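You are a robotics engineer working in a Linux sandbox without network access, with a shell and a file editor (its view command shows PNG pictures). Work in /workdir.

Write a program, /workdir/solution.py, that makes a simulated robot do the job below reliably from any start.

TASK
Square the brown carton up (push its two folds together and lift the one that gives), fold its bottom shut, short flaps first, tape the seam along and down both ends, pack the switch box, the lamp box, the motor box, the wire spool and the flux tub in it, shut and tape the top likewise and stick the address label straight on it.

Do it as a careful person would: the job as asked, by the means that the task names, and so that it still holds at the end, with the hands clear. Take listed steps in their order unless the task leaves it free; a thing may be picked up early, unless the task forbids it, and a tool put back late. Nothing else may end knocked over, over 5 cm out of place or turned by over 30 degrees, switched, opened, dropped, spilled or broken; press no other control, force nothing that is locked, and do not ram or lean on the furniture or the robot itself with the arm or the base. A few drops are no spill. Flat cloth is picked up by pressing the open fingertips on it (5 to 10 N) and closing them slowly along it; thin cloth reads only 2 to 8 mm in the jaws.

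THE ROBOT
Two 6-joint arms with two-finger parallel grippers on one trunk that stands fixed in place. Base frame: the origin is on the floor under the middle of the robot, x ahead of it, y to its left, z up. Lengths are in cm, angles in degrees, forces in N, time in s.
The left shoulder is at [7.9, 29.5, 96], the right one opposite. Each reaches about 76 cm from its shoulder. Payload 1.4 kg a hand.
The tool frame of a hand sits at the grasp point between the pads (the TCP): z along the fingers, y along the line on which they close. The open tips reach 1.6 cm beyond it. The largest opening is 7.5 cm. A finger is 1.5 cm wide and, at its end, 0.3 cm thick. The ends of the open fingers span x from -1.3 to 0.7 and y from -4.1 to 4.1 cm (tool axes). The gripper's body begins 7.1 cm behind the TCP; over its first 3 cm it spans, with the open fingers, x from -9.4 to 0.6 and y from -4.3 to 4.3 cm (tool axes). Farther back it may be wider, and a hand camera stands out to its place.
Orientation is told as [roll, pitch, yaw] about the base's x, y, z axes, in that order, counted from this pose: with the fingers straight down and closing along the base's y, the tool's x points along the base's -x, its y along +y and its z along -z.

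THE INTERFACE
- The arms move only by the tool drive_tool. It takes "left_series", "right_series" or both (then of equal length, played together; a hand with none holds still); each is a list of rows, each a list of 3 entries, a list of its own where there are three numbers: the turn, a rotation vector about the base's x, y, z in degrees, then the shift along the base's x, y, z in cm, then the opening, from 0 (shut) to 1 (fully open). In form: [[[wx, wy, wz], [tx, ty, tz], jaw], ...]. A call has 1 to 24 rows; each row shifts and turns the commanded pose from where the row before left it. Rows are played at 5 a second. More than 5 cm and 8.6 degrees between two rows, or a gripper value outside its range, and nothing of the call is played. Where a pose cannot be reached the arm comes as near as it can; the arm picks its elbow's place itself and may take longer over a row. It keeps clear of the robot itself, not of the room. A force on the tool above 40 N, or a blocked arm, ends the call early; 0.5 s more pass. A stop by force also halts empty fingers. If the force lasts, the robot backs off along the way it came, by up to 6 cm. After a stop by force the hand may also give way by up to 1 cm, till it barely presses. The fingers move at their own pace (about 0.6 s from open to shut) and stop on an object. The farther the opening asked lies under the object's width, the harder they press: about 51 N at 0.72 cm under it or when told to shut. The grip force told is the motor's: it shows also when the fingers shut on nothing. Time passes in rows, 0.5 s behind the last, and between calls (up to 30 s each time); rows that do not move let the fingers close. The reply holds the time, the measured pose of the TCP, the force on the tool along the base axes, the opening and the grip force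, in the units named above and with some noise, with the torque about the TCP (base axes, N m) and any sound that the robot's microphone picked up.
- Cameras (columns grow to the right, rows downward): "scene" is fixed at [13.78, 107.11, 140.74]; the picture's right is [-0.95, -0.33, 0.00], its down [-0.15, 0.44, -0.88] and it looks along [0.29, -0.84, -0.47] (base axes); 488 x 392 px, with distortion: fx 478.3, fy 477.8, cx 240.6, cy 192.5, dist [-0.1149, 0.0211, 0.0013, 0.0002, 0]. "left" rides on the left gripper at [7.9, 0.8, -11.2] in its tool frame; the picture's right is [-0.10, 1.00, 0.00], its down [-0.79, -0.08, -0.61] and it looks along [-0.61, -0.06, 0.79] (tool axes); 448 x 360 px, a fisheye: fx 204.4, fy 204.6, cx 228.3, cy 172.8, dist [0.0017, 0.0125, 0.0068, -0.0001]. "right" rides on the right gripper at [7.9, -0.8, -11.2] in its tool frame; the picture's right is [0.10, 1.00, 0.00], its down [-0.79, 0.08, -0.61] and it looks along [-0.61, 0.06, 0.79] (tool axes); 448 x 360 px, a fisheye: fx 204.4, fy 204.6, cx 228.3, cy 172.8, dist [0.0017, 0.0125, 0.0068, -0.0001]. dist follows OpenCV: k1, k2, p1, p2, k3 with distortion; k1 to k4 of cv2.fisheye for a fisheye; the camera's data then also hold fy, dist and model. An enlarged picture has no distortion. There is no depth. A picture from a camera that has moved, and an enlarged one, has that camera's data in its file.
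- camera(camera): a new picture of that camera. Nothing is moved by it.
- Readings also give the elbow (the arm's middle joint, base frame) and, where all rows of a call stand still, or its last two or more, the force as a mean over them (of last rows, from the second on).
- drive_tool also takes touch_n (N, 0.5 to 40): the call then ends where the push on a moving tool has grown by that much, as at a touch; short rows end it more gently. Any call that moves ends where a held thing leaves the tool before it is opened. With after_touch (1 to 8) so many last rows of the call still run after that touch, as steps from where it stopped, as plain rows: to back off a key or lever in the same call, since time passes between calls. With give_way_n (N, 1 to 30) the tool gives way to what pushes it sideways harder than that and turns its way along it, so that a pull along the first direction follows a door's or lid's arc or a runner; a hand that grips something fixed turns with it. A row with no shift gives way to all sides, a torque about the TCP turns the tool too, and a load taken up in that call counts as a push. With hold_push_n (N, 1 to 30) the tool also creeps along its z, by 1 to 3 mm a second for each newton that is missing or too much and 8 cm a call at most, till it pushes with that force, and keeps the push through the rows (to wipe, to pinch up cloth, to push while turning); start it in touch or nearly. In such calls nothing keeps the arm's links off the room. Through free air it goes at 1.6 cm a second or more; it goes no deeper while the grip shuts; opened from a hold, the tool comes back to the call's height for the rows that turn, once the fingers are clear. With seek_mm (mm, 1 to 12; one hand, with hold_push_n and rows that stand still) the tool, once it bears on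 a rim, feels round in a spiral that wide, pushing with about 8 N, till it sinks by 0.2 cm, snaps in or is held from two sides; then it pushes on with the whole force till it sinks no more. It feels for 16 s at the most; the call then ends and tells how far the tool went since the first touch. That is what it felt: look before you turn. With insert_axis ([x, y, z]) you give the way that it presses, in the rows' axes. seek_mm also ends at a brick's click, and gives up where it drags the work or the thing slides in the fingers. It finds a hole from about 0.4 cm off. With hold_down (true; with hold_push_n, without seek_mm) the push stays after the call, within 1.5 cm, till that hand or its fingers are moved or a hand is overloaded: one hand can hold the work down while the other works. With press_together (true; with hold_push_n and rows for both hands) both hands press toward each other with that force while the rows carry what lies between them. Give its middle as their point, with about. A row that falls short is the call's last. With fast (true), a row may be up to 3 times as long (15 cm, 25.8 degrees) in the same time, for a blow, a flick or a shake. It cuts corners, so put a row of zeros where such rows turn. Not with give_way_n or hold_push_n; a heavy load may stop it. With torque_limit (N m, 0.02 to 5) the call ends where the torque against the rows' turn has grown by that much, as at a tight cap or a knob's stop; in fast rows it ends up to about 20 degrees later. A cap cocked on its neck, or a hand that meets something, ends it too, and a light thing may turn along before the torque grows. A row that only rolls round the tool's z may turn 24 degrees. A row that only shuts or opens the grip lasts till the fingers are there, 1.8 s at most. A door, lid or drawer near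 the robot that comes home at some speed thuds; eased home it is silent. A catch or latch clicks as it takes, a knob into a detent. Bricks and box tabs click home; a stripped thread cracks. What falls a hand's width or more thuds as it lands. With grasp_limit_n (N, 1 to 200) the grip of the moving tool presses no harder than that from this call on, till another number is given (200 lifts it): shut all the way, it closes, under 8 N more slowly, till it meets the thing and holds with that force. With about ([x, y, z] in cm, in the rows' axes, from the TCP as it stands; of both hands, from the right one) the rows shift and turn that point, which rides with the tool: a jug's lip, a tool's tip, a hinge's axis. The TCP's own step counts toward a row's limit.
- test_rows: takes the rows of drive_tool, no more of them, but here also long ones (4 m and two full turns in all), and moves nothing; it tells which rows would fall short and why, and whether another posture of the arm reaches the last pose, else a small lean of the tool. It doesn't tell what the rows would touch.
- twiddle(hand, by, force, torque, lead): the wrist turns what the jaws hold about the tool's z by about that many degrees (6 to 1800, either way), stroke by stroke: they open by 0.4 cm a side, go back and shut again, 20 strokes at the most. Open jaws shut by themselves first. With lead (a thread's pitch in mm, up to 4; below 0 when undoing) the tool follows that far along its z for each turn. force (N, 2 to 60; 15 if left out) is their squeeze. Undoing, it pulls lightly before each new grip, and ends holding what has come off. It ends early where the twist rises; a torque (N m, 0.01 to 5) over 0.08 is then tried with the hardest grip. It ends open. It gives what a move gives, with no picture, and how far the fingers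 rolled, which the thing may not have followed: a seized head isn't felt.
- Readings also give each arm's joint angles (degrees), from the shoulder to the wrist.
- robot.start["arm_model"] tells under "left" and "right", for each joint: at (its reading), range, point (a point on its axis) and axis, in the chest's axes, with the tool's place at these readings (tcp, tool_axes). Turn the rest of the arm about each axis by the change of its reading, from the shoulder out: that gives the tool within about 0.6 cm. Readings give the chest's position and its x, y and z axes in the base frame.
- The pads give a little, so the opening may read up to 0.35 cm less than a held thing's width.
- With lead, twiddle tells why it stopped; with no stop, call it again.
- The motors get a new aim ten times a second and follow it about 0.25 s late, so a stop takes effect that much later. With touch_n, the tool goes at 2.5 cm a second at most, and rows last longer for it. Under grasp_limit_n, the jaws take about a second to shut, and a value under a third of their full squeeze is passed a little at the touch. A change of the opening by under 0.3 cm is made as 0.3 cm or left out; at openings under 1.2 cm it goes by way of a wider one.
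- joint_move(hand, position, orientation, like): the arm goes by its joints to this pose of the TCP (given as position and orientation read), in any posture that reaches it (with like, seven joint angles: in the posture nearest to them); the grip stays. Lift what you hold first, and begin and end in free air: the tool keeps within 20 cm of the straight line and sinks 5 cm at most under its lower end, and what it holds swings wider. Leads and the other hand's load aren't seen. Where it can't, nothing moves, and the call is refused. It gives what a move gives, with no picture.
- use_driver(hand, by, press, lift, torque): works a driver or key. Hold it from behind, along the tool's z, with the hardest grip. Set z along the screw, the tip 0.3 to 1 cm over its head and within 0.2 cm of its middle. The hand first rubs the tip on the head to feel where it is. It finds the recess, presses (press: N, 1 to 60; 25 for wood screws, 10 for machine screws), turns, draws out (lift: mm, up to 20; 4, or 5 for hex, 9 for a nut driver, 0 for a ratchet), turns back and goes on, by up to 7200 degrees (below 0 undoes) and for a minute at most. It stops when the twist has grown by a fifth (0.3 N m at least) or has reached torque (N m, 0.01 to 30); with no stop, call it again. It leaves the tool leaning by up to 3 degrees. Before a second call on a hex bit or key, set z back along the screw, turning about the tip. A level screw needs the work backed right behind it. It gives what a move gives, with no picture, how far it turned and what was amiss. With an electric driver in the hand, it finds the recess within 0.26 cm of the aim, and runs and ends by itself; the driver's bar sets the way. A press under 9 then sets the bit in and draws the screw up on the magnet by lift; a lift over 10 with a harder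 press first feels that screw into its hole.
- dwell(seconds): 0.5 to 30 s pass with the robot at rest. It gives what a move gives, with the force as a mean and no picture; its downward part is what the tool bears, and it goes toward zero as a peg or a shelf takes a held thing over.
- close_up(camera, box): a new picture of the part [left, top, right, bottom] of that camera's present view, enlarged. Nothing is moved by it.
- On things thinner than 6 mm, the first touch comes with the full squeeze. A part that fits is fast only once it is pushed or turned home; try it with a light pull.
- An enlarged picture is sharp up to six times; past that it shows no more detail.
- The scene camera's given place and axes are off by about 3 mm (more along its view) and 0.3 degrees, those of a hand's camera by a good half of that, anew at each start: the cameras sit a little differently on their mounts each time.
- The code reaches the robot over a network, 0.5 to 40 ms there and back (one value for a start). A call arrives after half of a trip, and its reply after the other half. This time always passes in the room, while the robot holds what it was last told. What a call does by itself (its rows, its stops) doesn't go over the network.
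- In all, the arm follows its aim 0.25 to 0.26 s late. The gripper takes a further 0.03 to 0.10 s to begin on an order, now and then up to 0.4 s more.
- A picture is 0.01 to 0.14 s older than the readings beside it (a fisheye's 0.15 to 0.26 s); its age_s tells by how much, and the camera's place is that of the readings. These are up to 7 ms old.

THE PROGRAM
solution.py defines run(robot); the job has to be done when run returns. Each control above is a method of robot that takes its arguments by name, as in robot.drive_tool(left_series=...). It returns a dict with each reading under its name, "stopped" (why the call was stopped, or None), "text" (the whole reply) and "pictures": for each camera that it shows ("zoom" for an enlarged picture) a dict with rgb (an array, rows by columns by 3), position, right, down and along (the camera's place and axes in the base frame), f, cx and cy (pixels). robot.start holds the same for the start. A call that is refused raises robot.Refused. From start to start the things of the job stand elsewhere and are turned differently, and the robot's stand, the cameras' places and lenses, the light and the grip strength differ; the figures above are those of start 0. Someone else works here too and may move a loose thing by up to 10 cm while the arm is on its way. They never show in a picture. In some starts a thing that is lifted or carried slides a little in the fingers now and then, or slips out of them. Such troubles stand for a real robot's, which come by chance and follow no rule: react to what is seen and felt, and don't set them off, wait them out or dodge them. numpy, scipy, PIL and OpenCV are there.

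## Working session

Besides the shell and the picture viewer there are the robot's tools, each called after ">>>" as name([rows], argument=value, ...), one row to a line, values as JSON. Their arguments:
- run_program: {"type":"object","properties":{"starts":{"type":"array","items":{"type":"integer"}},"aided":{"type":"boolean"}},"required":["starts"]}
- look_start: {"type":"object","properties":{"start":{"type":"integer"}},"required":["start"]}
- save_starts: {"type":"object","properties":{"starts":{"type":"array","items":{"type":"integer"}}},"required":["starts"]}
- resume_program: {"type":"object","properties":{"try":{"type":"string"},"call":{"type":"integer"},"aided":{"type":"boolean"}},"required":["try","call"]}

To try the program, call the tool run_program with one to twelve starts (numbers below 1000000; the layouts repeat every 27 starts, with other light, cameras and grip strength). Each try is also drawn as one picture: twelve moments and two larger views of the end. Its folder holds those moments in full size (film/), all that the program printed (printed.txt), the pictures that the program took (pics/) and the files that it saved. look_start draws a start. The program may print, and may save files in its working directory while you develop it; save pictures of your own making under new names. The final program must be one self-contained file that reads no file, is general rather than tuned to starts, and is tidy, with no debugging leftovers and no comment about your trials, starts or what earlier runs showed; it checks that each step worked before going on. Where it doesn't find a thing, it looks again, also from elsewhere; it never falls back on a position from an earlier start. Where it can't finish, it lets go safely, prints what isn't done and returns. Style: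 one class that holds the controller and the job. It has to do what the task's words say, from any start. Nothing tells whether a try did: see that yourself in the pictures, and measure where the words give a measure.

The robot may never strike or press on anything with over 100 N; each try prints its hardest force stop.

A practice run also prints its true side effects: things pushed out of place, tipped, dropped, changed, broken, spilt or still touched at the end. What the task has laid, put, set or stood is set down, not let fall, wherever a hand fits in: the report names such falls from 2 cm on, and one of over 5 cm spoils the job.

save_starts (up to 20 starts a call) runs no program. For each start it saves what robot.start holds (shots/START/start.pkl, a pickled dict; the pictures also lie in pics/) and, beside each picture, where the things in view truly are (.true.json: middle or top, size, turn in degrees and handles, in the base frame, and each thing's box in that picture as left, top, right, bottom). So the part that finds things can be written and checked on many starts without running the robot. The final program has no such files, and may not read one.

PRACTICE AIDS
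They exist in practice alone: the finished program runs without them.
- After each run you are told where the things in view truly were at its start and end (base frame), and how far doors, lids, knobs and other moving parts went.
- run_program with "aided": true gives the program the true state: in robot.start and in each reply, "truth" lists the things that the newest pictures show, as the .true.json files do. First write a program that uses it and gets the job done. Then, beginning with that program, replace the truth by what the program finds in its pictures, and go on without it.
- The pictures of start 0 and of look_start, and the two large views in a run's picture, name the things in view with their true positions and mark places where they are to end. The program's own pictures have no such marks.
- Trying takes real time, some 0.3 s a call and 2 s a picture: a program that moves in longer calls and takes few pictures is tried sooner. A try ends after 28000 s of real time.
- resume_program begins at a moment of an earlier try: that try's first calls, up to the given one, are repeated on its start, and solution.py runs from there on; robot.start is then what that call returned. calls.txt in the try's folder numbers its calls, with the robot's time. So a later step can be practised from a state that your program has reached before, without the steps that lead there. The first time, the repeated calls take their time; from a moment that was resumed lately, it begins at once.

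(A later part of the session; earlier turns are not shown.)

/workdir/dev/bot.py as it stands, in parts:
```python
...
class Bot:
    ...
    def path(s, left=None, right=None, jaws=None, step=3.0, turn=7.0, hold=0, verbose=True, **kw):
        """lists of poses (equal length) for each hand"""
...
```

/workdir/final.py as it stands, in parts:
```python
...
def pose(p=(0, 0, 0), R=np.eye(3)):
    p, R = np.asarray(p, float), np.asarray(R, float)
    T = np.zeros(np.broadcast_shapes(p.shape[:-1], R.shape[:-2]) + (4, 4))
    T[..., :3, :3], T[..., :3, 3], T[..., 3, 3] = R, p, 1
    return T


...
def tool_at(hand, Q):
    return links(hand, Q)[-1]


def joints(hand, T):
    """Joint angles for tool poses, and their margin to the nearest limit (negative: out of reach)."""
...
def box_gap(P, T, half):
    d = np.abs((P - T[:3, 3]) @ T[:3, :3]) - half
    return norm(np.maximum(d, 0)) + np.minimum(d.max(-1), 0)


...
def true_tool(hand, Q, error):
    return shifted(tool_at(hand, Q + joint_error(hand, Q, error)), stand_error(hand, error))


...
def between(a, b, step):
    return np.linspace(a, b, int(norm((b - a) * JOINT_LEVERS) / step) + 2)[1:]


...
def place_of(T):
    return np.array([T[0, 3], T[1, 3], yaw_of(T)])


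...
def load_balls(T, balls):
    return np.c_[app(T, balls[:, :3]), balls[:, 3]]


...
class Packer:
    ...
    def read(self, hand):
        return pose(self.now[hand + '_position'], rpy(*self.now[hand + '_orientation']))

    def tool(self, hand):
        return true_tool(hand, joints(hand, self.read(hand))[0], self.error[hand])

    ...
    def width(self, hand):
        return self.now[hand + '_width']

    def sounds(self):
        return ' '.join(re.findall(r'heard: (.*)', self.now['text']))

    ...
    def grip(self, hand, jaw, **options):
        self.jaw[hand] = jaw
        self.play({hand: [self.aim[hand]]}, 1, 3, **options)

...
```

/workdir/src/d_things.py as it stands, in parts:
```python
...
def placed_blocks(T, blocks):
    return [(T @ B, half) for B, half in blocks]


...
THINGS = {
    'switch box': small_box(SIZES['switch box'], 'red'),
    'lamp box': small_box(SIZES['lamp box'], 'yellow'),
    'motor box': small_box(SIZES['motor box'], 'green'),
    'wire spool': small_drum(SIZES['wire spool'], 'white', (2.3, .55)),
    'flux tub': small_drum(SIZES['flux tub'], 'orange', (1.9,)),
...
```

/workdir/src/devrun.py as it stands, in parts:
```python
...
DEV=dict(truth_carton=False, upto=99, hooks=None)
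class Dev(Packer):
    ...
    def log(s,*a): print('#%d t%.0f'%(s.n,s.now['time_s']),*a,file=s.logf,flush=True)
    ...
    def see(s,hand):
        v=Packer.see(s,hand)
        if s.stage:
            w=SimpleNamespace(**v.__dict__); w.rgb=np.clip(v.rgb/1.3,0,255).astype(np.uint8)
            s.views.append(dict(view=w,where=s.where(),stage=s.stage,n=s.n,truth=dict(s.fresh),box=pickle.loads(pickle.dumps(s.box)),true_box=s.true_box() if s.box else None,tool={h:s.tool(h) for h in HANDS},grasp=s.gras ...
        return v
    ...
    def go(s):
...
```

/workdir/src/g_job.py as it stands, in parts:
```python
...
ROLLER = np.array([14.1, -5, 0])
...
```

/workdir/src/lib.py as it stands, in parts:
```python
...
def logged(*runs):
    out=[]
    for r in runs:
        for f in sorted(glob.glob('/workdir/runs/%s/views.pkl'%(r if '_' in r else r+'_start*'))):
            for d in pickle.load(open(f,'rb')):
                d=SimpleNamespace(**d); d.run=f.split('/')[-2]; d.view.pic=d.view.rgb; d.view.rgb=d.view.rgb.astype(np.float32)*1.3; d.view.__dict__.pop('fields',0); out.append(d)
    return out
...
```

```bash
cd /workdir; head -30 runs/106_start43/log.txt | cut -c1-330; echo; sed -n 64,84p runs/106_start43/calls.txt | cut -c1-260; echo; tail -22 runs/106_start41/log.txt | cut -c1-330; cat src/a_geo.py | sed -n 95,239p
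```

```text
#0 t0 == 0 finding the things real 0 cpu 0
#60 t81   spots [ 45.5  -4.  -90. ] [ 43.   0. -35.] [ 38.1 -52.5 -97.5] edge 27.6
#60 t81 == 1 clearing the gun away real 223 cpu 39
#63 t118   found tape gun [ 50.  -27.1   2.3] off [ 0.2  0.2 -0.2] 0.3 1.29
#71 t132   seat clear_gun_away turn -1.0 [-7.1 -1.8  0.1] true axis [-0.2 -0.2  0.6]
#72 t138   ! play attempt/clear_gun_away/put_gun/travel stopped in row 24 (right hand): the arm was blocked; the commanded pose is now the measured one
#73 t139   ! settle attempt/clear_gun_away/put_gun/travel/settle None
#73 t139   travel failed right [ 37.21 -45.21  81.99] [-28.  25. 110.  41. 100.  69.] margin 47 gaps [5.04 3.97]
#73 t139 TROUBLE e 219, in swing |     self.play({hand: [aim(T) for T in kept + poses[-1:]]}, step, 1) |     ~~~~~~~~~^^^^^^^^^^^^^^^^^^^^^^^^^^^^^^^^^^^^^^^^^^^^^^^^^^^^^^ |   File "/workdir/src/g_job.py", line 180, in play |     raise RuntimeError('an arm was stopped: %s' % (reply['stopped'] or 'out of reach')) | RuntimeError:
#75 t141   ! settle attempt/let_go/free_hand/settle None
#79 t145   ! settle attempt/let_go/free_hand/settle None
#81 t150   ! play attempt/let_go/free_hand/put_gun/travel stopped in row 16 (right hand): the arm was blocked; the commanded pose is now the measured one
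#82 t151   ! settle attempt/let_go/free_hand/put_gun/travel/settle None
#82 t151   travel failed right [ 37.21 -45.21  81.99] [-28.  25. 110.  41. 100.  69.] margin 47 gaps [5.5  3.97]
#86 t158   ! settle attempt/clear_gun_away/take_gun/free_hand/settle None
#88 t161   ! play attempt/clear_gun_away/take_gun/free_hand/put_gun/travel stopped in row 9 (right hand): the force on the tool passed its limit at 46 N (the readings are from after the stop); the commanded pose is now the measured one
#89 t162   ! settle attempt/clear_gun_away/take_gun/free_hand/put_gun/travel/settle None
#89 t162   travel failed right [ 37.21 -45.21  81.99] [-28.  25. 110.  41. 100.  69.] margin 47 gaps [5.5  3.97]
#89 t162 TROUBLE s[-1:]]}, step, 1) |     ~~~~~~~~~^^^^^^^^^^^^^^^^^^^^^^^^^^^^^^^^^^^^^^^^^^^^^^^^^^^^^^ |   File "/workdir/src/g_job.py", line 180, in play |     raise RuntimeError('an arm was stopped: %s' % (reply['stopped'] or 'out of reach')) | RuntimeError: an arm was stopped: stopped in row 9 (right hand): the force on th
#91 t163   ! settle attempt/let_go/free_hand/settle None
#95 t168   ! settle attempt/let_go/free_hand/settle None
#97 t170   ! play attempt/let_go/free_hand/put_gun/travel stopped in row 6 (right hand): the force on the tool passed its limit at 44 N (the readings are from after the stop); the commanded pose is now the measured one
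#98 t171   ! settle attempt/let_go/free_hand/put_gun/travel/settle None
#98 t171   travel failed right [ 37.21 -45.21  81.99] [-28.  25. 110.  41. 100.  69.] margin 47 gaps [5.5  3.97]
#102 t177   ! settle attempt/clear_gun_away/take_gun/free_hand/settle None
#105 t181   seat free_hand turn -8.8 [-6.3 -1.9  0.3] true axis [ 0.4 -0.  -2.4]
#110 t189   found tape gun [ 39.  -54.9 -96.2] off [-0.1  0.1 -0.1] -0.2 1.36
#116 t199   ! play attempt/clear_gun_away/take_gun/grip stopped in row 1 (right hand): the force on the tool passed its limit at 40 N (the readings are from after the stop); the commanded pose is now the measured one
#117 t199   ! settle attempt/clear_gun_away/take_gun/grip/settle None
#117 t199 TROUBLE aim[hand]]}, 1, 3, **options) |     ~~~~~~~~~^^^^^^^^^^^^^^^^^^^^^^^^^^^^^^^^^^^^^^^^^^^ |   File "/workdir/src/g_job.py", line 180, in play |     raise RuntimeError('an arm was stopped: %s' % (reply['stopped'] or 'out of reach')) | RuntimeError: an arm was stopped: stopped in row 1 (right hand): the force on t

64 124.5 s drive_tool
65 125.4 s drive_tool
66 125.4 s camera
67 128.0 s drive_tool
68 128.7 s drive_tool
69 130.4 s drive_tool
70 131.9 s drive_tool
71 132.0 s camera
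72 138.1 s drive_tool
73 138.8 s joint_move
74 139.8 s dwell
75 140.6 s joint_move
76 142.1 s drive_tool
77 143.4 s drive_tool
78 144.4 s dwell
79 145.1 s joint_move
80 146.0 s drive_tool
81 150.0 s drive_tool
82 150.8 s joint_move
83 152.3 s drive_tool
84 156.3 s drive_tool

#528 t1101   travel failed right [ 53.35 -49.91  84.57] [-30.  84.  14. 131.  78. 141.] margin -49 gaps [ 5.5  -0.83]
#528 t1101 TROUBLE  @ label_grasp(slant, pitch, twist, 4), .35) |     ~~~~~~~~~~~^^^^^^^^^^^^^^^^^^^^^^^^^^^^^^^^^^^^^^^^^^^^^^^^^^^^^^^ |   File "/workdir/src/devrun.py", line 81, in travel |     try: return Packer.travel(s,hand,T,jaw) |                 ~~~~~~~~~~~~~^^^^^^^^^^^^^^ |   File "/workdir/src/g_job.py", line 234, in 
#530 t1104   ! settle attempt/let_go/free_hand/settle None
#534 t1108   ! settle attempt/let_go/free_hand/settle None
#543 t1128   carton [ 42   1 -35  -2  91  92  90  90]  off [-0.  -0.  -0.1 -0. ] [-1 -2  0  0] sc 0.71 ev 179/180
#546 t1139   found label [ 47.8 -44.3 134.1] off [ 0.1 -0.1  0.4] 0.1 1.34
#546 t1139   travel failed right [ 53.37 -49.84  84.61] [-30.  84.  14. 131.  78. 141.] margin -49 gaps [ 5.5  -0.83]
#546 t1139 TROUBLE  @ label_grasp(slant, pitch, twist, 4), .35) |     ~~~~~~~~~~~^^^^^^^^^^^^^^^^^^^^^^^^^^^^^^^^^^^^^^^^^^^^^^^^^^^^^^^ |   File "/workdir/src/devrun.py", line 81, in travel |     try: return Packer.travel(s,hand,T,jaw) |                 ~~~~~~~~~~~~~^^^^^^^^^^^^^^ |   File "/workdir/src/g_job.py", line 234, in 
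#548 t1142   ! settle attempt/let_go/free_hand/settle None
#552 t1147   ! settle attempt/let_go/free_hand/settle None
#561 t1167   carton [ 42   1 -35  -2  91  92  90  90]  off [-0.1  0.2 -0.2 -0. ] [-1 -2  0  0] sc 0.56 ev 129/129
#564 t1178   found label [ 47.8 -44.3 134. ] off [ 0.1 -0.1  0.4] -0.0 1.31
#564 t1178   travel failed right [ 53.39 -49.88  84.63] [-30.  84.  14. 131.  78. 141.] margin -49 gaps [ 5.5  -0.84]
#564 t1178 TROUBLE  @ label_grasp(slant, pitch, twist, 4), .35) |     ~~~~~~~~~~~^^^^^^^^^^^^^^^^^^^^^^^^^^^^^^^^^^^^^^^^^^^^^^^^^^^^^^^ |   File "/workdir/src/devrun.py", line 81, in travel |     try: return Packer.travel(s,hand,T,jaw) |                 ~~~~~~~~~~~~~^^^^^^^^^^^^^^ |   File "/workdir/src/g_job.py", line 234, in 
#566 t1181   ! settle attempt/let_go/free_hand/settle None
#570 t1185   ! settle attempt/let_go/free_hand/settle None
#575 t1196 FAILED sticking the label on Traceback (most recent call last):
  File "/workdir/src/devrun.py", line 105, in go
    if not s.attempt(text,step): raise RuntimeError('gave up')
                                 ^^^^^^^^^^^^^^^^^^^^^^^^^^^^^
RuntimeError: gave up



def wrap(degrees, period=360):
    return (degrees + period / 2) % period - period / 2


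def zy(z, y):
    """The orientation with the fingers along z, closing about along y."""
    x = unit(np.cross(y, z))
    return np.column_stack([x, np.cross(unit(z), x), unit(z)])


def zx(z, x):
    return zy(z, np.cross(z, x))


def grid(*axes):
    return np.stack(np.meshgrid(*axes, indexing='ij'), -1).reshape(-1, len(axes)).astype(float)


def span(middle, reach, step):
    return middle + np.arange(-round(reach / step), round(reach / step) + 1) * step


# ---------------------------------------------------------------- the arms

LIMITS = np.array([[-148, 173], [-88, 118], [2, 175], [-88, 88], [2, 178], [-118, 118]], float)
UPPER, FORE, LINK, BEND = 26.4, 25.22, 7.41, 13.75
WRIST = np.array([-4.4, 0, -16.62])
TIP = np.array([-.15, 0, 1.85])
STIFFNESS = np.array([80, 80, 80, 10, 10, 10.])


def foot(hand):
    return np.array([6, 30 * SIDE[hand], 96.0])


def links(hand, Q):
    """Shoulder, elbow, wrist pitch joint and wrist; the last link's axes; the tool's pose."""
    side, Q = SIDE[hand], np.asarray(Q, float)
    base = spin(2, -side * Q[..., 0])
    shoulder = foot(hand) + 2 * base[..., 0]
    elbow = shoulder + UPPER * (base @ spin(1, Q[..., 1]))[..., 2]
    pitch = elbow + FORE * (base @ spin(1, Q[..., 1] + Q[..., 2] - BEND))[..., 2]
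    last = base @ spin(1, Q[..., 1] + Q[..., 2] + Q[..., 3])
    wrist = pitch + LINK * last[..., 2]
    R = last @ spin(0, -side * (Q[..., 4] - 90)) @ spin(2, -side * Q[..., 5])
    return shoulder, elbow, pitch, wrist, last, pose(wrist - R @ WRIST, R)


def tool_at(hand, Q):
    return links(hand, Q)[-1]


def joints(hand, T):
    """Joint angles for tool poses, and their margin to the nearest limit (negative: out of reach)."""
    side = SIDE[hand]
    W = app(T, WRIST) - foot(hand)
    heading = np.degrees(np.arctan2(W[..., 1], W[..., 0]))
    M = spin(2, -heading) @ T[..., :3, :3]
    pitch = np.arctan2(M[..., 0, 2], M[..., 2, 2])
    pitch = np.where(pitch < -1, pitch + 2 * np.pi, pitch)
    out, up = norm(W[..., :2]) - 2 - LINK * np.sin(pitch), W[..., 2] - LINK * np.cos(pitch)
    far = np.hypot(out, up)
    elbow = np.arccos(np.clip((far ** 2 - UPPER ** 2 - FORE ** 2) / (2 * UPPER * FORE), -1, 1))
    lift = np.arctan2(out, up) - np.arctan2(FORE * np.sin(elbow), UPPER + FORE * np.cos(elbow))
    Q = np.stack([-side * heading, np.degrees(lift), np.degrees(elbow) + BEND, np.degrees(pitch - lift - elbow) - BEND,
                  90 + side * np.degrees(np.arcsin(np.clip(M[..., 1, 2], -1, 1))),
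                  -side * np.degrees(np.arctan2(M[..., 1, 0], M[..., 1, 1]))], -1)
    return Q, np.minimum(np.minimum(Q - LIMITS[:, 0], LIMITS[:, 1] - Q).min(-1), 4 * (UPPER + FORE - far))


def moments(hand, Q, force, at):
    """The joint torques (N m) of a force at a point of the hand."""
    shoulder, elbow, pitch, wrist, last, T = links(hand, Q)
    side, across = SIDE[hand], last[..., 1]
    axes = np.stack([-side * Z + 0 * across, across, across, across, -side * last[..., 0], -side * T[..., :3, 2]], -2)
    points = np.stack([foot(hand) + 0 * across, shoulder, elbow, pitch, wrist, wrist], -2)
    return (np.cross(np.asarray(at)[..., None, :] - points, force) * axes).sum(-1) / 100


def own_weight(hand, Q):
    shoulder, elbow, pitch, wrist, _, T = links(hand, Q)
    parts = (((shoulder + elbow) / 2, 11.8, 2), ((elbow + pitch) / 2, 9.8, 3), ((pitch + wrist) / 2, 4.4, 4), (app(T, [-4, 0, -11]), 10.8, 5))
    return sum(moments(hand, Q, -Z * weight, at) * (np.arange(6) < bearers) for at, weight, bearers in parts)


def tip_pose(p, R, tip=TIP):
    return pose(np.asarray(p, float) - R @ np.asarray(tip, float), R)


def loaded(hand, T, *loads):
    """The aim at which the soft arm rests at T while it exerts these (force, point) loads."""
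    q = joints(hand, T)[0]
    return tool_at(hand, q + np.degrees(sum(moments(hand, q, force, at) for force, at in loads) / STIFFNESS))


# ---------------------------------------------------------------- clearance

FINGER = np.array([(.2, 1.55, .3), (-.5, 1.55, .3), (.2, .6, .35), (-1.4, .6, .35), (.2, -.6, .45), (-1.2, -.6, .45), (-2.5, -.6, .45),
                   (0, -2, .65), (-1.8, -2, .65), (-3.4, -2, .65), (-.3, -3.6, .95), (-2.7, -3.6, .95), (-4.7, -3.6, .95),
                   (-.5, -5.3, 1.2), (-3.3, -5.3, 1.2), (-6, -5.3, 1.2), (-9, -6.2, 1.2)])
ARM_RADII = np.array([3.6, 3.3, 3.6] + [3.3] * 5 + [4.8] + [3.6] * 4 + [4.5])
BODY = [(pose([1, 0, 83]), np.array([13.5, 48, 3])), (pose([-7, 0, 120]), np.array([3, 3, 40]))]
BENCH = (pose([70, 0, TABLE - 4]), np.array([52, 100, 4]))


def hand_balls(hand, width):
    """Balls (x, y, z, radius) that cover the hand and its camera, in the tool frame."""
    x, z, r = FINGER.T
    fingers = [np.c_[x, s * (width / 2 + .8 * r), z, r] for s in (-1, 1)]
    palm = [(x, y, -7.5, 1.35) for x in (-8.3, -5.7, -3.1, -.6) for y in (-3.15, 0, 3.15)]
    motor = [(-4.4, 0, z, 3) for z in (-10.5, -13.5, -16.6)]
    camera = [(x, .5 * SIDE[hand], -12, .8) for x in (.5, 2.3, 4.1, 5.9)] + [(8.6, .8 * SIDE[hand], -12, 1.8)]
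    return np.vstack(fingers + [palm, motor, camera])


def arm_balls(hand, Q, balls):
    """Centres and radii of the balls that cover the hand and the arm."""
    shoulder, elbow, pitch, wrist, last, T = links(hand, Q)
    arm = [wrist - 4.6 * last[..., 0], (pitch + wrist) / 2]
    arm += [pitch + (elbow - pitch) * s for s in np.linspace(0, 1, 7)] + [elbow + (shoulder - elbow) * s for s in np.linspace(.2, 1, 5)]
    return np.concatenate([app(T, balls[:, :3]), np.stack(arm, -2)], -2), np.r_[balls[:, 3], ARM_RADII]


def box_gap(P, T, half):
    d = np.abs((P - T[:3, 3]) @ T[:3, :3]) - half
    return norm(np.maximum(d, 0)) + np.minimum(d.max(-1), 0)


def ball_gap(P, r, O, ro):
    squares = (P * P).sum(-1)[..., None] + (O * O).sum(-1)[..., None, :] - 2 * P @ np.swapaxes(O, -1, -2)
    return (np.sqrt(np.maximum(squares, 0)) - r[:, None] - ro).min((-1, -2))


def clearance(hand, Q, balls, boxes, other=None):
    """The least gap between the arm at these joint angles and boxes, its own upper arm and the other arm."""
    P, r = arm_balls(hand, Q, balls)
    n = len(balls)
    gap = ball_gap(P[..., :n, :], r[:n], P[..., -5:, :], r[-5:]) + 1
    for T, half in boxes:
        gap = np.minimum(gap, (box_gap(P, T, half) - r).min(-1))
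    if other is not None:
        gap = np.minimum(gap, ball_gap(P, r, *other) - 1)
    return gap
```

View /workdir/m.png

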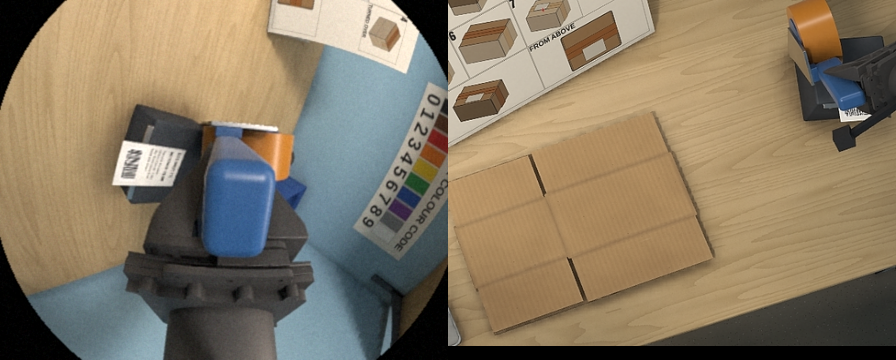

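```bash
cd /workdir; cat > solution.py <<'E'
import sys; sys.path.insert(0,'/workdir/src')
from devrun import *
DEV['upto']=2
class D(Dev):
    def swing(s,hand,way,*a,**k):
        s.log('  way',hand,[np.round(q).astype(int).tolist() for q in way]); return Dev.swing(s,hand,way,*a,**k)
    def call(s,control,**kw):
        r=Dev.call(s,control,**kw)
        if r['stopped'] and s.n<16:
            s.log('TEXT',repr(r['text'][:500])); s.log('rows',np.round(np.sum([x[1] for x in kw.get('right_series',[[0,[0,0,0]]])],0),1),'aim before',s.aim['right'][:3,3],'read',s.read('right')[:3,3]); raise SystemExit
        return r
def run(robot):
    try: D(robot).go()
    except SystemExit: pass
E
```

```text
(no output)
```

>>> resume_program(try="106_start43", call=60, aided=true)

```text
start 43: the program ran to its end; ended at 111 s after 12 calls; force stops 0; side effects: parcel gun is still touched; picture: runs/108_start43/film.png
truly, at the start (base frame, cm): switch box middle [48.2, 35.8, 75.6], turned -81.0 degrees; brown carton inside top [44.9, 11.5, 81.8], turned -88.0 degrees; lamp box middle [56.3, 40.4, 75.7], turned 8.0 degrees; motor box middle [56.5, 32.8, 76.1], turned 3.0 degrees; wire spool middle [40.3, 39.0, 75.8], turned 96.0 degrees; flux tub middle [41.3, 31.1, 76.3], turned -84.0 degrees; address label middle [55.1, -42.1, 81.5], turned -103.0 degrees; brown carton back bottom flap middle [41.0, -3.7, 75.1], turned to 0.0 degrees (shut 90.0, open 0.0); brown carton front bottom flap middle [40.5, 11.3, 74.2], turned to 0.0 degrees (shut 90.0, open 0.0); brown carton left bottom flap middle [40.8, 14.3, 74.8], turned to 0.0 degrees (shut 90.0, open 0.0); brown carton back wall middle [50.4, -3.3, 75.1], turned to 178.0 degrees (shut 90.0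, open 0.0); brown carton left wall middle [49.8, 14.6, 74.8], turned to 2.0 degrees (shut 90.0, open 0.0); brown carton back top flap middle [59.8, -3.0, 75.1], turned to 0.0 degrees (shut 90.0, open 0.0); blue tape gun middle [49.8, -27.3, 76.9], turned 2.0 degrees; order tray middle [48.7, 35.8, 74.6], turned -84.0 degrees; brown carton front top flap middle [59.3, 12.0, 74.2], turned to 0.0 degrees (shut 90.0, open 0.0)
truly, at the end (base frame, cm): switch box middle [48.2, 35.8, 75.6], turned -81.0 degrees; brown carton inside top [44.9, 11.5, 81.8], turned -88.0 degrees; lamp box middle [56.3, 40.4, 75.7], turned 8.0 degrees; motor box middle [56.5, 32.8, 76.1], turned 3.0 degrees; wire spool middle [40.3, 39.0, 75.8], turned 96.0 degrees; flux tub middle [41.3, 31.1, 76.3], turned -84.0 degrees; address label middle [55.0, -42.1, 81.5], turned -103.0 degrees; blue tape gun middle [60.9, -37.3, 88.9], turned -17.0 degrees; label feeder middle [58.7, -43.0, 77.7], turned -103.0 degrees; brown carton right top flap middle [59.5, -6.0, 74.4], turned to -0.0 degrees (shut 90.0, open 0.0); order tray middle [48.7, 35.8, 74.6], turned -84.0 degrees; brown carton back wall middle [50.4, -3.3, 75.1], turned to 178.0 degrees (shut 90.0, open 0.0); brown carton back top flap middle [59.8, -3.0, 75.1], turned to 0.0 degrees (shut 90.0, open 0.0); brown carton back bottom flap middle [41.0, -3.7, 75.1], turned to 0.0 degrees (shut 90.0, open 0.0); brown carton left bottom flap middle [40.8, 14.3, 74.8], turned to 0.0 degrees (shut 90.0, open 0.0)
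truly, parts that move: brown carton back bottom flap turns from 90 (shut) to 0 (open) degrees: 0 at the start, 0 to 0 on the way, 0 at the end; brown carton front bottom flap turns from 90 (shut) to 0 (open) degrees: 0 at the start, 0 to 0 on the way, 0 at the end; brown carton left bottom flap turns from 90 (shut) to 0 (open) degrees: 0 at the start, 0 to 0 on the way, 0 at the end; brown carton back wall turns from 90 (shut) to 0 (open) degrees: 178 at the start, 178 to 178 on the way, 178 at the end; brown carton left wall turns from 90 (shut) to 0 (open) degrees: 2 at the start, 2 to 2 on the way, 2 at the end; brown carton back top flap turns from 90 (shut) to 0 (open) degrees: 0 at the start, 0 to 0 on the way, 0 at the end; brown carton front top flap turns from 90 (shut) to 0 (open) degrees: 0 at the start, 0 to 0 on the way, 0 at the end; brown carton left top flap turns from 90 (shut) to 0 (open) degrees: 0 at the start, 0 to 0 on the way, 0 at the end
```

```bash
cd /workdir; cut -c1-700 runs/108*/log.txt
```

```text
#0 t81 resume (np.float64(0.04472135954999007), '/workdir/runs/106_start43/state_01.pkl')
#0 t81   spots [ 45.5  -4.  -90. ] [ 43.   0. -35.] [ 38.1 -52.5 -97.5]
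#0 t81 == 1 clearing the gun away real 2 cpu 2
#0 t81   way right [[-25, -4, 103, 68, 87, -16], [-15, 21, 86, 67, 73, 101]]
#3 t90   found tape gun [ 50.  -27.1   2.3] off [ 0.2  0.2 -0.2] 0.3 1.31
#3 t90   way right [[-15, 20, 86, 67, 73, 101], [1, 28, 102, 39, 90, -1]]
#11 t104   seat clear_gun_away turn -1.3 [-7.1 -1.8 -0. ] true axis [-0.2 -0.2  0.7]
#11 t104   way right [[1, 31, 104, 36, 90, -1], [1, 25, 98, 35, 90, 1], [-16, 25, 97, 39, 110, 63], [-28, 25, 110, 40, 101, 70]]
#12 t111   ! call attempt/clear_gun_away/put_gun/travel stopped in row 24 (right hand): the arm was blocked; the commanded pose is now the measured one
#12 t111 TEXT 'time_s: 110.6\nleft_position: [23.85, 49.86, 98.69]\nleft_orientation: [-0.1, -9.2, 29.8]\nleft_contact_force: [1.1, -0.3, -0.2]\nleft_wrist_torque: [-0.04, 0.0, 0.02]\nleft_width: 0.0\nleft_gripper_force: 38.8\nleft_joint angles: [-47.1, 0.0, 0.0, 102.1, 69.2, 87.1, -17.1]\nleft_elbow: [7.4, 31.41, 122.42]\nright_position: [54.64, -36.44, 93.0]\nright_orientation: [42.7, 1.2, -81.6]\nright_contact_force: [-2.4, 0.4, 0.6]\nright_wrist_torque: [0.05, -0.25, 0.14]\nright_width: 2.18\nright_gripper_force: 55.2\nr'
#12 t111 rows [ -3.6 -17.5   2. ] aim before [ 44.56 -29.06  82.42] read [ 54.64 -36.44  93.  ]
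```

```bash
cd /workdir; export OMP_NUM_THREADS=1 OPENBLAS_NUM_THREADS=1; cat > t.py <<'E'
import sys; sys.path.insert(0,'/workdir/src')
from lib import *
np.set_printoptions(precision=1,suppress=True,linewidth=200)
st=pickle.load(open('runs/106_start43/state_01.pkl','rb'))['state']
V=logged('106_start43'); v=[v for v in V if 'check_gun' in v.where][0]
print(v.where,v.n,place_of(st['places']['label']),THINGS['label'].blocks)
boxes=placed_blocks(st['places']['label'],THINGS['label'].blocks)
load=load_balls(inv(v.grasp),GUN_BALLS)
way=np.array([[1, 31, 104, 36, 90, -1], [1, 25, 98, 35, 90, 1], [-16, 25, 97, 39, 110, 63], [-28, 25, 110, 40, 101, 70]],float)
for a,b in zip(way,way[1:]):
    for q in between(a,b,3):
        T=tool_at('right',q); P=app(T,load[:,:3]); g=np.min([box_gap(P,B,h) for B,h in boxes],0)-load[:,3]
        print(q,T[:3,3],'gap %.1f'%g.min(),g.argmin(),P[g.argmin()], 'roller',app(T@inv(v.grasp),ROLLER))
T=pose([54.64,-36.44,93.0],rpy(42.7,1.2,-81.6)); T=true_tool('right',joints('right',T)[0],st['error']['right']); P=app(T,load[:,:3]); g=np.min([box_gap(P,B,h) for B,h in boxes],0)-load[:,3]; print(g, P[g.argmin()], app(T@inv(v.grasp),ROLLER),(T@inv(v.grasp))[:3,3])
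E
python t.py; grep -n "label" src/d_things.py
```

```text
attempt/clear_gun_away/take_gun/check_gun 71 [ 55.  -41.9 -12.7] [(array([[1. , 0. , 0. , 3.8],
       [0. , 1. , 0. , 0. ],
       [0. , 0. , 1. , 3.8],
       [0. , 0. , 0. , 1. ]]), array([5.9, 6. , 3.8]))]
[  1.   28.  101.   35.5  90.    0. ] [ 45.4 -29.3  84.2] gap 5.1 9 [ 54.9 -28.4  85.8] roller [ 66.6 -32.2  86.9]
[ 1. 25. 98. 35. 90.  1.] [ 47.9 -29.2  87.7] gap 8.4 9 [ 57.2 -28.5  90.3] roller [ 68.6 -32.4  92.7]
[-1.8 25.  97.8 35.7 93.3 11.3] [ 47.8 -31.4  87.7] gap 6.2 9 [ 57.  -33.   90.3] roller [ 67.2 -39.5  92.6]
[-4.7 25.  97.7 36.3 96.7 21.7] [ 47.7 -33.7  87.8] gap 5.6 8 [ 56.1 -35.   90.2] roller [ 64.6 -46.2  92.7]
[ -7.5  25.   97.5  37.  100.   32. ] [ 47.6 -36.1  87.9] gap 5.8 8 [ 55.5 -39.3  90.4] roller [ 61.  -52.2  93. ]
[-10.3  25.   97.3  37.7 103.3  42.3] [ 47.4 -38.5  88. ] gap 6.1 8 [ 54.3 -43.5  90.8] roller [ 56.6 -57.3  93.4]
[-13.2  25.   97.2  38.3 106.7  52.7] [ 47.2 -41.1  88.1] gap 6.5 8 [ 52.6 -47.5  91.2] roller [ 51.6 -61.4  93.9]
[-16.  25.  97.  39. 110.  63.] [ 46.9 -43.8  88.3] gap 7.5 2 [ 46.9 -42.9  88.7] roller [ 46.2 -64.5  94.4]
[-19.   25.  100.2  39.2 107.8  64.8] [ 44.7 -44.7  86.6] gap 6.9 8 [ 47.9 -52.5  89.4] roller [ 42.7 -65.6  91.5]
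[-22.   25.  103.5  39.5 105.5  66.5] [ 42.4 -45.3  85. ] gap 7.3 7 [ 47.2 -54.7  87.6] roller [ 39.1 -66.3  88.7]
[-25.   25.  106.8  39.8 103.2  68.2] [ 40.  -45.7  83.6] gap 8.5 7 [ 44.2 -55.5  85.4] roller [ 35.2 -66.6  86.1]
[-28.  25. 110.  40. 101.  70.] [ 37.6 -45.8  82.3] gap 10.6 7 [ 41.1 -56.   83.4] roller [ 31.3 -66.4  83.6]
[12.5 11.1 10.3  9.8  9.3  8.4 10.  10.3  9.1  7.6  7.2  7.7 10.1  7.3  9.8  6.3  8.9] [ 58.7 -52.5  88.3] [ 57.7 -57.1  87.8] [ 57.5 -43.2  93.3]
69:    'label': thing(7.5, [oblong(-4.5, 4.5, -2.8, 2.8, 7.5, .5), oblong(-1.3, 9.3, -5.9, 5.9, 7.5, 2)],
```

View /workdir/runs/108_start43/film.png

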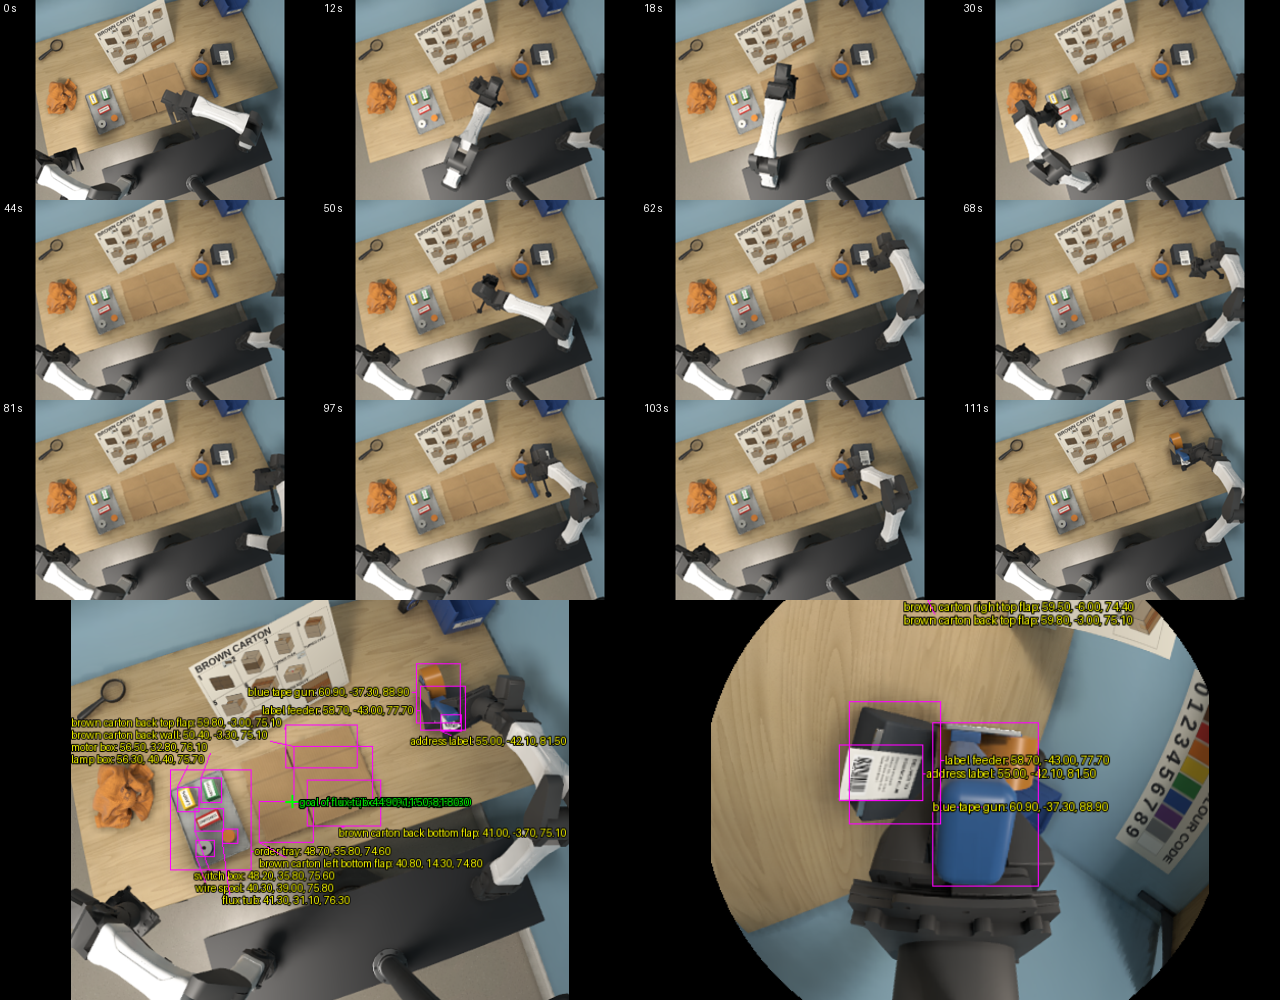

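```bash
cd /workdir; cat > solution.py <<'E'
import sys; sys.path.insert(0,'/workdir/src')
from devrun import *
DEV['upto']=2
class D(Dev):
    def check_gun(s):
        Dev.check_gun(s); s.rows=3
    def call(s,control,**kw):
        r=Dev.call(s,control,**kw); g=s.fresh.get('blue tape gun')
        if s.grasp is not None and g:
            T=s.tool('right'); G=T@inv(s.grasp)
            s.log('  tcp',T[:3,3].round(1),'roller',app(G,ROLLER).round(1),'true',(G[:3,:3].T@(g['centre']-G[:3,3])).round(1),g['tilt'],'F',s.now['right_contact_force'],s.now['right_wrist_torque'],s.now['right_gripper_force'],s.width('right'),s.sounds())
        if r['stopped']: raise SystemExit
        return r
def run(robot):
    try: D(robot).go()
    except SystemExit: pass
E
grep -h "seat" runs/106*/log.txt runs/099*/log.txt | grep -v "turn -*[0-3]\.[0-9]" | cut -c1-150 | head -40
```

```text
#70 t129   seat clear_gun_away turn 4.8 [-7.4 -1.7  0. ] true axis [-0.5  0.3 -0.2]
#570 t1172   seat put_gun_back turn -5.1 [-6.8 -1.8  0.3] true axis [ 0.1 -0.1  1.5]
#72 t133   seat clear_gun_away turn -5.4 [-7.5 -1.7  0.2] true axis [-0.3  0.   0.8]
#572 t1180   seat put_gun_back turn -5.6 [-7.2 -1.7  0.3] true axis [-0.5 -0.1  1.6]
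#68 t127   seat clear_gun_away turn 6.2 [-7.6 -1.8 -0.7] true axis [-0.5  0.  -1. ]
#105 t181   seat free_hand turn -8.8 [-6.3 -1.9  0.3] true axis [ 0.4 -0.  -2.4]
#328 t626   seat run_tape turn 4.8 [-4.7 -1.7 -0.8] true axis [-0. -0. -0.]
#570 t1186   seat put_gun_back turn -5.3 [-7.2 -1.7  0.3] true axis [-0.2 -0.2  1.4]
#584 t1225   seat put_gun_back turn -4.5 [-7.  -1.8  0.2] true axis [-0.1 -0.1  1.1]
```

>>> resume_program(try="106_start43", call=60, aided=true)

```text
start 43: the program ran to its end; ended at 122 s after 28 calls; force stops 0; side effects: none; picture: runs/109_start43/film.png
truly, at the start (base frame, cm): switch box middle [48.2, 35.8, 75.6], turned -81.0 degrees; brown carton inside top [44.9, 11.5, 81.8], turned -88.0 degrees; lamp box middle [56.3, 40.4, 75.7], turned 8.0 degrees; motor box middle [56.5, 32.8, 76.1], turned 3.0 degrees; wire spool middle [40.3, 39.0, 75.8], turned 96.0 degrees; flux tub middle [41.3, 31.1, 76.3], turned -84.0 degrees; address label middle [55.1, -42.1, 81.5], turned -103.0 degrees; brown carton back bottom flap middle [41.0, -3.7, 75.1], turned to 0.0 degrees (shut 90.0, open 0.0); brown carton front bottom flap middle [40.5, 11.3, 74.2], turned to 0.0 degrees (shut 90.0, open 0.0); brown carton left bottom flap middle [40.8, 14.3, 74.8], turned to 0.0 degrees (shut 90.0, open 0.0); brown carton back wall middle [50.4, -3.3, 75.1], turned to 178.0 degrees (shut 90.0, open 0.0); brown carton left wall middle [49.8, 14.6, 74.8], turned to 2.0 degrees (shut 90.0, open 0.0); brown carton back top flap middle [59.8, -3.0, 75.1], turned to 0.0 degrees (shut 90.0, open 0.0); blue tape gun middle [49.8, -27.3, 76.9], turned 2.0 degrees; order tray middle [48.7, 35.8, 74.6], turned -84.0 degrees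; brown carton front top flap middle [59.3, 12.0, 74.2], turned to 0.0 degrees (shut 90.0, open 0.0)
truly, at the end (base frame, cm): brown carton middle [49.9, 11.6, 74.2], turned -88.0 degrees; switch box middle [48.2, 35.8, 75.6], turned -81.0 degrees; brown carton inside top [44.9, 11.5, 81.8], turned -88.0 degrees; lamp box middle [56.3, 40.4, 75.7], turned 8.0 degrees; motor box middle [56.5, 32.8, 76.1], turned 3.0 degrees; wire spool middle [40.3, 39.0, 75.8], turned 96.0 degrees; flux tub middle [41.3, 31.1, 76.3], turned -84.0 degrees; address label middle [55.1, -42.1, 81.5], turned -103.0 degrees; blue tape gun middle [37.3, -52.2, 76.9], turned -97.0 degrees; label feeder middle [58.8, -42.9, 77.7], turned -103.0 degrees; order tray middle [48.7, 35.8, 74.6], turned -84.0 degrees; brown carton back bottom flap middle [41.0, -3.7, 75.1], turned to 0.0 degrees (shut 90.0, open 0.0); brown carton back wall middle [50.4, -3.3, 75.1], turned to 178.0 degrees (shut 90.0, open 0.0); brown carton left bottom flap middle [40.8, 14.3, 74.8], turned to 0.0 degrees (shut 90.0, open 0.0)
truly, parts that move: brown carton back bottom flap turns from 90 (shut) to 0 (open) degrees: 0 at the start, 0 to 0 on the way, 0 at the end; brown carton front bottom flap turns from 90 (shut) to 0 (open) degrees: 0 at the start, 0 to 0 on the way, 0 at the end; brown carton left bottom flap turns from 90 (shut) to 0 (open) degrees: 0 at the start, 0 to 0 on the way, 0 at the end; brown carton back wall turns from 90 (shut) to 0 (open) degrees: 178 at the start, 178 to 178 on the way, 178 at the end; brown carton left wall turns from 90 (shut) to 0 (open) degrees: 2 at the start, 2 to 2 on the way, 2 at the end; brown carton back top flap turns from 90 (shut) to 0 (open) degrees: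 0 at the start, 0 to 0 on the way, 0 at the end; brown carton front top flap turns from 90 (shut) to 0 (open) degrees: 0 at the start, 0 to 0 on the way, 0 at the end; brown carton right bottom flap turns from 90 (shut) to 0 (open) degrees: -0 at the start, -0 to -0 on the way, -0 at the end
done
```

```bash
cd /workdir; cut -c1-260 runs/109*/log.txt
```

```text
#0 t81 resume (np.float64(0.04472135954999007), '/workdir/runs/106_start43/state_01.pkl')
#0 t81   spots [ 45.5  -4.  -90. ] [ 43.   0. -35.] [ 38.1 -52.5 -97.5]
#0 t81 == 1 clearing the gun away real 2 cpu 2
#3 t90   found tape gun [ 50.  -27.1   2.3] off [ 0.2  0.2 -0.2] 0.3 1.30
#10 t104   tcp [ 42.8 -29.2  81.3] roller [ 64.2 -31.6  81.7] true [-0.3 -0.1 -0.1] 1 F [1.4, -0.4, -7.3] [-0.11, 0.31, -0.04] 54.2 2.18 
#11 t104   tcp [ 42.8 -29.2  81.3] roller [ 64.2 -31.6  81.7] true [-0.3 -0.1 -0.1] 1 F [1.4, -0.4, -7.3] [-0.11, 0.31, -0.04] 54.2 2.18 
#11 t104   seat clear_gun_away turn 0.2 [-7.1 -1.8 -0.2] true axis [-0.2 -0.2  0.3]
#12 t105   tcp [ 45.8 -29.2  84.7] roller [ 66.9 -32.1  87.4] true [-0.3 -0.2  0.4] 6 F [6.5, 0.1, -5.6] [-0.08, 0.43, -0.04] 55.0 2.18 
#13 t106   tcp [ 47.8 -30.9  87.5] roller [ 67.6 -37.8  91.8] true [-0.3 -0.1  0.5] 11 F [-4.7, 0.2, -6.0] [-0.02, 0.32, 0.05] 54.7 2.18 
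#14 t107   tcp [ 47.7 -33.3  87.5] roller [ 65.2 -44.8  91.7] true [-0.3 -0.1  0.4] 11 F [2.1, -0.4, -4.5] [0.06, 0.44, 0.02] 54.7 2.18 
#15 t108   tcp [ 47.5 -35.8  87.6] roller [ 61.5 -51.4  92. ] true [-0.3 -0.2  0.4] 12 F [1.2, 0.1, -3.9] [0.18, 0.34, 0.05] 54.8 2.18 
#16 t110   tcp [ 47.6 -38.2  87.9] roller [ 57.4 -56.7  92.6] true [-0.2 -0.2  0.5] 13 F [-6.3, 0.7, -5.2] [0.29, 0.25, 0.05] 54.8 2.18 
#17 t111   tcp [ 47.4 -40.9  88.1] roller [ 52.2 -61.1  93.1] true [-0.2 -0.2  0.4] 15 F [-0.2, 0.0, -3.4] [0.29, 0.23, 0.0] 55.2 2.18 
#18 t112   tcp [ 45.7 -44.6  87.1] roller [ 44.4 -65.5  91.6] true [-0.2 -0.2  0.4] 15 F [6.4, -1.2, -3.7] [0.3, 0.17, -0.07] 55.3 2.18 
#19 t113   tcp [ 40.6 -45.2  83.7] roller [ 36.6 -66.2  85.5] true [-0.2 -0.2  0.3] 6 F [2.4, -0.1, -3.5] [0.37, 0.12, 0.01] 54.6 2.18 
#20 t114   tcp [ 37.3 -45.2  81.8] roller [ 31.4 -65.8  81.9] true [-0.1 -0.1  0.3] 2 F [0.9, 0.3, -3.9] [0.39, 0.04, 0.01] 55.1 2.18 
#21 t114   tcp [ 37.3 -45.2  81.8] roller [ 31.4 -65.8  81.9] true [-0.1 -0.1  0.3] 2 F [0.9, 0.3, -3.9] [0.39, 0.04, 0.01] 55.1 2.18 
#21 t114   seat clear_gun_away turn -0.0 [-7.  -1.9 -0.2] true axis [-0.  -0.2  0.2]
#22 t116   tcp [ 37.3 -45.3  79.4] roller [ 31.4 -65.8  79.5] true [-0.1 -0.1  0.2] 2 F [0.5, -0.6, -3.3] [0.35, 0.04, 0.02] 55.3 2.18 
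#23 t117   tcp [ 36.9 -45.   77.1] roller [ 31.1 -65.5  77. ] true [-0.  -0.2  0.2] 2 F [-2.4, 1.0, -2.2] [0.35, 0.06, -0.05] 54.8 2.18 
#24 t118   tcp [ 36.7 -45.2  76.6] roller [ 30.9 -65.7  76.9] true [ 0.  -0.   0.3] 1 F [-2.6, 0.7, -0.1] [-0.13, 0.14, 0.05] 54.5 2.18 
#25 t120   tcp [ 36.4 -45.   76.5] roller [ 30.7 -65.6  76.9] true [-0.  -0.2  0.2] 0 F [-1.5, 1.1, 0.1] [-0.02, 0.0, 0.03] 0.1 5.98 
#26 t121   tcp [ 36.4 -45.   76.5] roller [ 30.7 -65.6  76.9] true [-0.  -0.2  0.2] 0 F [-1.2, 1.2, -0.4] [-0.01, -0.01, 0.04] 0.1 5.98 
#28 t122 == done real 66 cpu 5
```

```bash
cd /workdir; cat > solution.py <<'E'
import sys; sys.path.insert(0,'/workdir/src')
from devrun import *
DEV['upto']=2
class D(Dev):
    def check_gun(s):
        Dev.check_gun(s); s.see('right')
        for f in (48,42,36,31,26,22,18,14,10):
            s.grip('right',0,grasp_limit_n=f); s.call('dwell',seconds=1)
        raise SystemExit
    def call(s,control,**kw):
        r=Dev.call(s,control,**kw); g=s.fresh.get('blue tape gun')
        if s.grasp is not None and g and control=='dwell':
            T=s.tool('right'); G=T@inv(s.grasp)
            s.log('  tcp',T[:3,3].round(1),'true',(G[:3,:3].T@(g['centre']-G[:3,3])).round(1),g['tilt'],'F',s.now['right_contact_force'],s.now['right_wrist_torque'],s.now['right_gripper_force'],s.width('right'),s.sounds())
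        return r
def run(robot):
    try: D(robot).go()
    except SystemExit: pass
E
grep -h -B2 -A8 "left the tool" runs/106_start37/log.txt | cut -c1-220 | grep -v TROUBLE| head -30; grep -l "left the tool" runs/*/log.txt
```

```text
#62 t114   found tape gun [ 53.7 -16.4   7.7] off [ 0.2 -0.  -0.1] -0.3 1.39
#70 t129   seat clear_gun_away turn 4.8 [-7.4 -1.7  0. ] true axis [-0.5  0.3 -0.2]
#71 t133   ! play attempt/clear_gun_away/put_gun/travel stopped in row 18 (right hand): the held thing left the tool; the commanded pose is now the measured one
#72 t134   ! settle attempt/clear_gun_away/put_gun/travel/settle None
#72 t134   travel failed right [ 38.87 -40.39  81.92] [-22.  26. 110.  43.  95.  75.] margin 43 gaps [2.6  4.07]
#74 t136   ! settle attempt/let_go/free_hand/settle None
#78 t140   ! settle attempt/let_go/free_hand/settle None
#84 t156   found tape gun [ 38.3 -45.1 -76.3] off [ 0.1 -0.3 -0. ] -0.3 1.33
#92 t170   seat clear_gun_away turn -1.8 [-7.6 -1.8 -0.3] true axis [-0.4 -0.1  0.3]
#94 t172   seat clear_gun_away turn -0.1 [-7.3 -1.8 -0.3] true axis [-0.2 -0.   0.4]
#97 t178 == 2 squaring the carton real 430 cpu 64
#100 t184   found flat carton [  51.4   10.6 -102.4] off [0.3 0.  0. ] -0.4 1.18
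#113 t215   found flat carton [ 45.5   0.6 -92.3] off [ 0.1 -0.1  0.2] -0.3 1.18
--
#361 t754 == 13 packing the motor box real 1444 cpu 124
#364 t760   found motor box [57.8 37.2 -1.7] off [ 0.2 -0.1 -0.2] -0.7 1.36
#372 t775   ! play attempt/pack/put_in/travel stopped in row 5 (left hand): the held thing left the tool; the commanded pose is now the measured one
#373 t776   ! settle attempt/pack/put_in/travel/settle None
#373 t776   travel failed left [43.98 -2.03 98.16] [39. 39. 52. 63. 88.  5.] margin 13 gaps [5.5  3.69]
#375 t777   ! settle attempt/let_go/free_hand/settle None
#379 t782   ! settle attempt/let_go/free_hand/settle None
#387 t798   carton [ 43   0 -34  -3 -39 -38   1  -2]  off [ 0.2  0.  -0.   0.5] [ 2  1 -4  0] sc 1.03 ev 305/307
#395 t824   in carton motor box False 7 0.80 [0.01 0.22] (array([-5.4, 33. , -9.1]), 25)
#397 t828   found motor box [57.3 30.1 -5.3] off [ 0.2 -0.7  0.1] -1.3 0.95
#401 t838   found motor box [57.2 29.7 -6. ] off [ 0.2 -1.   0.1] -2.0 0.80
#401 t838   NOT still there motor box [('motor box', np.float64(0.5554184811164865), [np.float64(0.3488589928618499), np.float64(0.347031832374901)], array([ 0.07,  0.03,  3.62, -0.03]))]
#405 t848   found motor box [57.2 29.7 -6.3] off [ 0.2 -1.1  0.1] -2.3 0.83
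runs/106_start37/log.txt
runs/106_start41/log.txt
```

>>> resume_program(try="106_start43", call=60, aided=true)

```text
start 43: the program ran to its end; ended at 130 s after 30 calls; force stops 0; side effects: parcel gun is still touched; picture: runs/110_start43/film.png
truly, at the start (base frame, cm): switch box middle [48.2, 35.8, 75.6], turned -81.0 degrees; brown carton inside top [44.9, 11.5, 81.8], turned -88.0 degrees; lamp box middle [56.3, 40.4, 75.7], turned 8.0 degrees; motor box middle [56.5, 32.8, 76.1], turned 3.0 degrees; wire spool middle [40.3, 39.0, 75.8], turned 96.0 degrees; flux tub middle [41.3, 31.1, 76.3], turned -84.0 degrees; address label middle [55.1, -42.1, 81.5], turned -103.0 degrees; brown carton back bottom flap middle [41.0, -3.7, 75.1], turned to 0.0 degrees (shut 90.0, open 0.0); brown carton front bottom flap middle [40.5, 11.3, 74.2], turned to 0.0 degrees (shut 90.0, open 0.0); brown carton left bottom flap middle [40.8, 14.3, 74.8], turned to 0.0 degrees (shut 90.0, open 0.0); brown carton back wall middle [50.4, -3.3, 75.1], turned to 178.0 degrees (shut 90.0, open 0.0); brown carton left wall middle [49.8, 14.6, 74.8], turned to 2.0 degrees (shut 90.0, open 0.0); brown carton back top flap middle [59.8, -3.0, 75.1], turned to 0.0 degrees (shut 90.0, open 0.0); blue tape gun middle [49.8, -27.3, 76.9], turned 2.0 degrees; order tray middle [48.7, 35.8, 74.6], turned -84.0 degrees; brown carton front top flap middle [59.3, 12.0, 74.2], turned to 0.0 degrees (shut 90.0, open 0.0)
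truly, at the end (base frame, cm): brown carton middle [49.9, 11.6, 74.2], turned -88.0 degrees; switch box middle [48.2, 35.8, 75.6], turned -81.0 degrees; brown carton inside top [44.9, 11.5, 81.8], turned -88.0 degrees; lamp box middle [56.3, 40.4, 75.7], turned 8.0 degrees; motor box middle [56.5, 32.8, 76.1], turned 3.0 degrees; wire spool middle [40.3, 39.0, 75.8], turned 96.0 degrees; flux tub middle [41.3, 31.1, 76.3], turned -84.0 degrees; address label middle [55.1, -42.1, 81.5], turned -103.0 degrees; blue tape gun middle [49.9, -27.3, 80.4], turned 2.0 degrees; label feeder middle [58.8, -42.9, 77.7], turned -103.0 degrees; brown carton right bottom flap middle [41.5, -6.7, 74.4], turned to -0.0 degrees (shut 90.0, open 0.0); brown carton right wall middle [50.5, -6.4, 74.4], turned to 2.0 degrees (shut 90.0, open 0.0); brown carton back bottom flap middle [41.0, -3.7, 75.1], turned to 0.0 degrees (shut 90.0, open 0.0); brown carton back wall middle [50.4, -3.3, 75.1], turned to 178.0 degrees (shut 90.0, open 0.0); brown carton right top flap middle [59.5, -6.0, 74.4], turned to -0.0 degrees (shut 90.0, open 0.0); brown carton back top flap middle [59.8, -3.0, 75.1], turned to 0.0 degrees (shut 90.0, open 0.0)
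truly, parts that move: brown carton back bottom flap turns from 90 (shut) to 0 (open) degrees: 0 at the start, 0 to 0 on the way, 0 at the end; brown carton front bottom flap turns from 90 (shut) to 0 (open) degrees: 0 at the start, 0 to 0 on the way, 0 at the end; brown carton left bottom flap turns from 90 (shut) to 0 (open) degrees: 0 at the start, 0 to 0 on the way, 0 at the end; brown carton back wall turns from 90 (shut) to 0 (open) degrees: 178 at the start, 178 to 178 on the way, 178 at the end; brown carton left wall turns from 90 (shut) to 0 (open) degrees: 2 at the start, 2 to 2 on the way, 2 at the end; brown carton back top flap turns from 90 (shut) to 0 (open) degrees: 0 at the start, 0 to 0 on the way, 0 at the end; brown carton front top flap turns from 90 (shut) to 0 (open) degrees: 0 at the start, 0 to 0 on the way, 0 at the end; brown carton right bottom flap turns from 90 (shut) to 0 (open) degrees: -0 at the start, -0 to -0 on the way, -0 at the end
```

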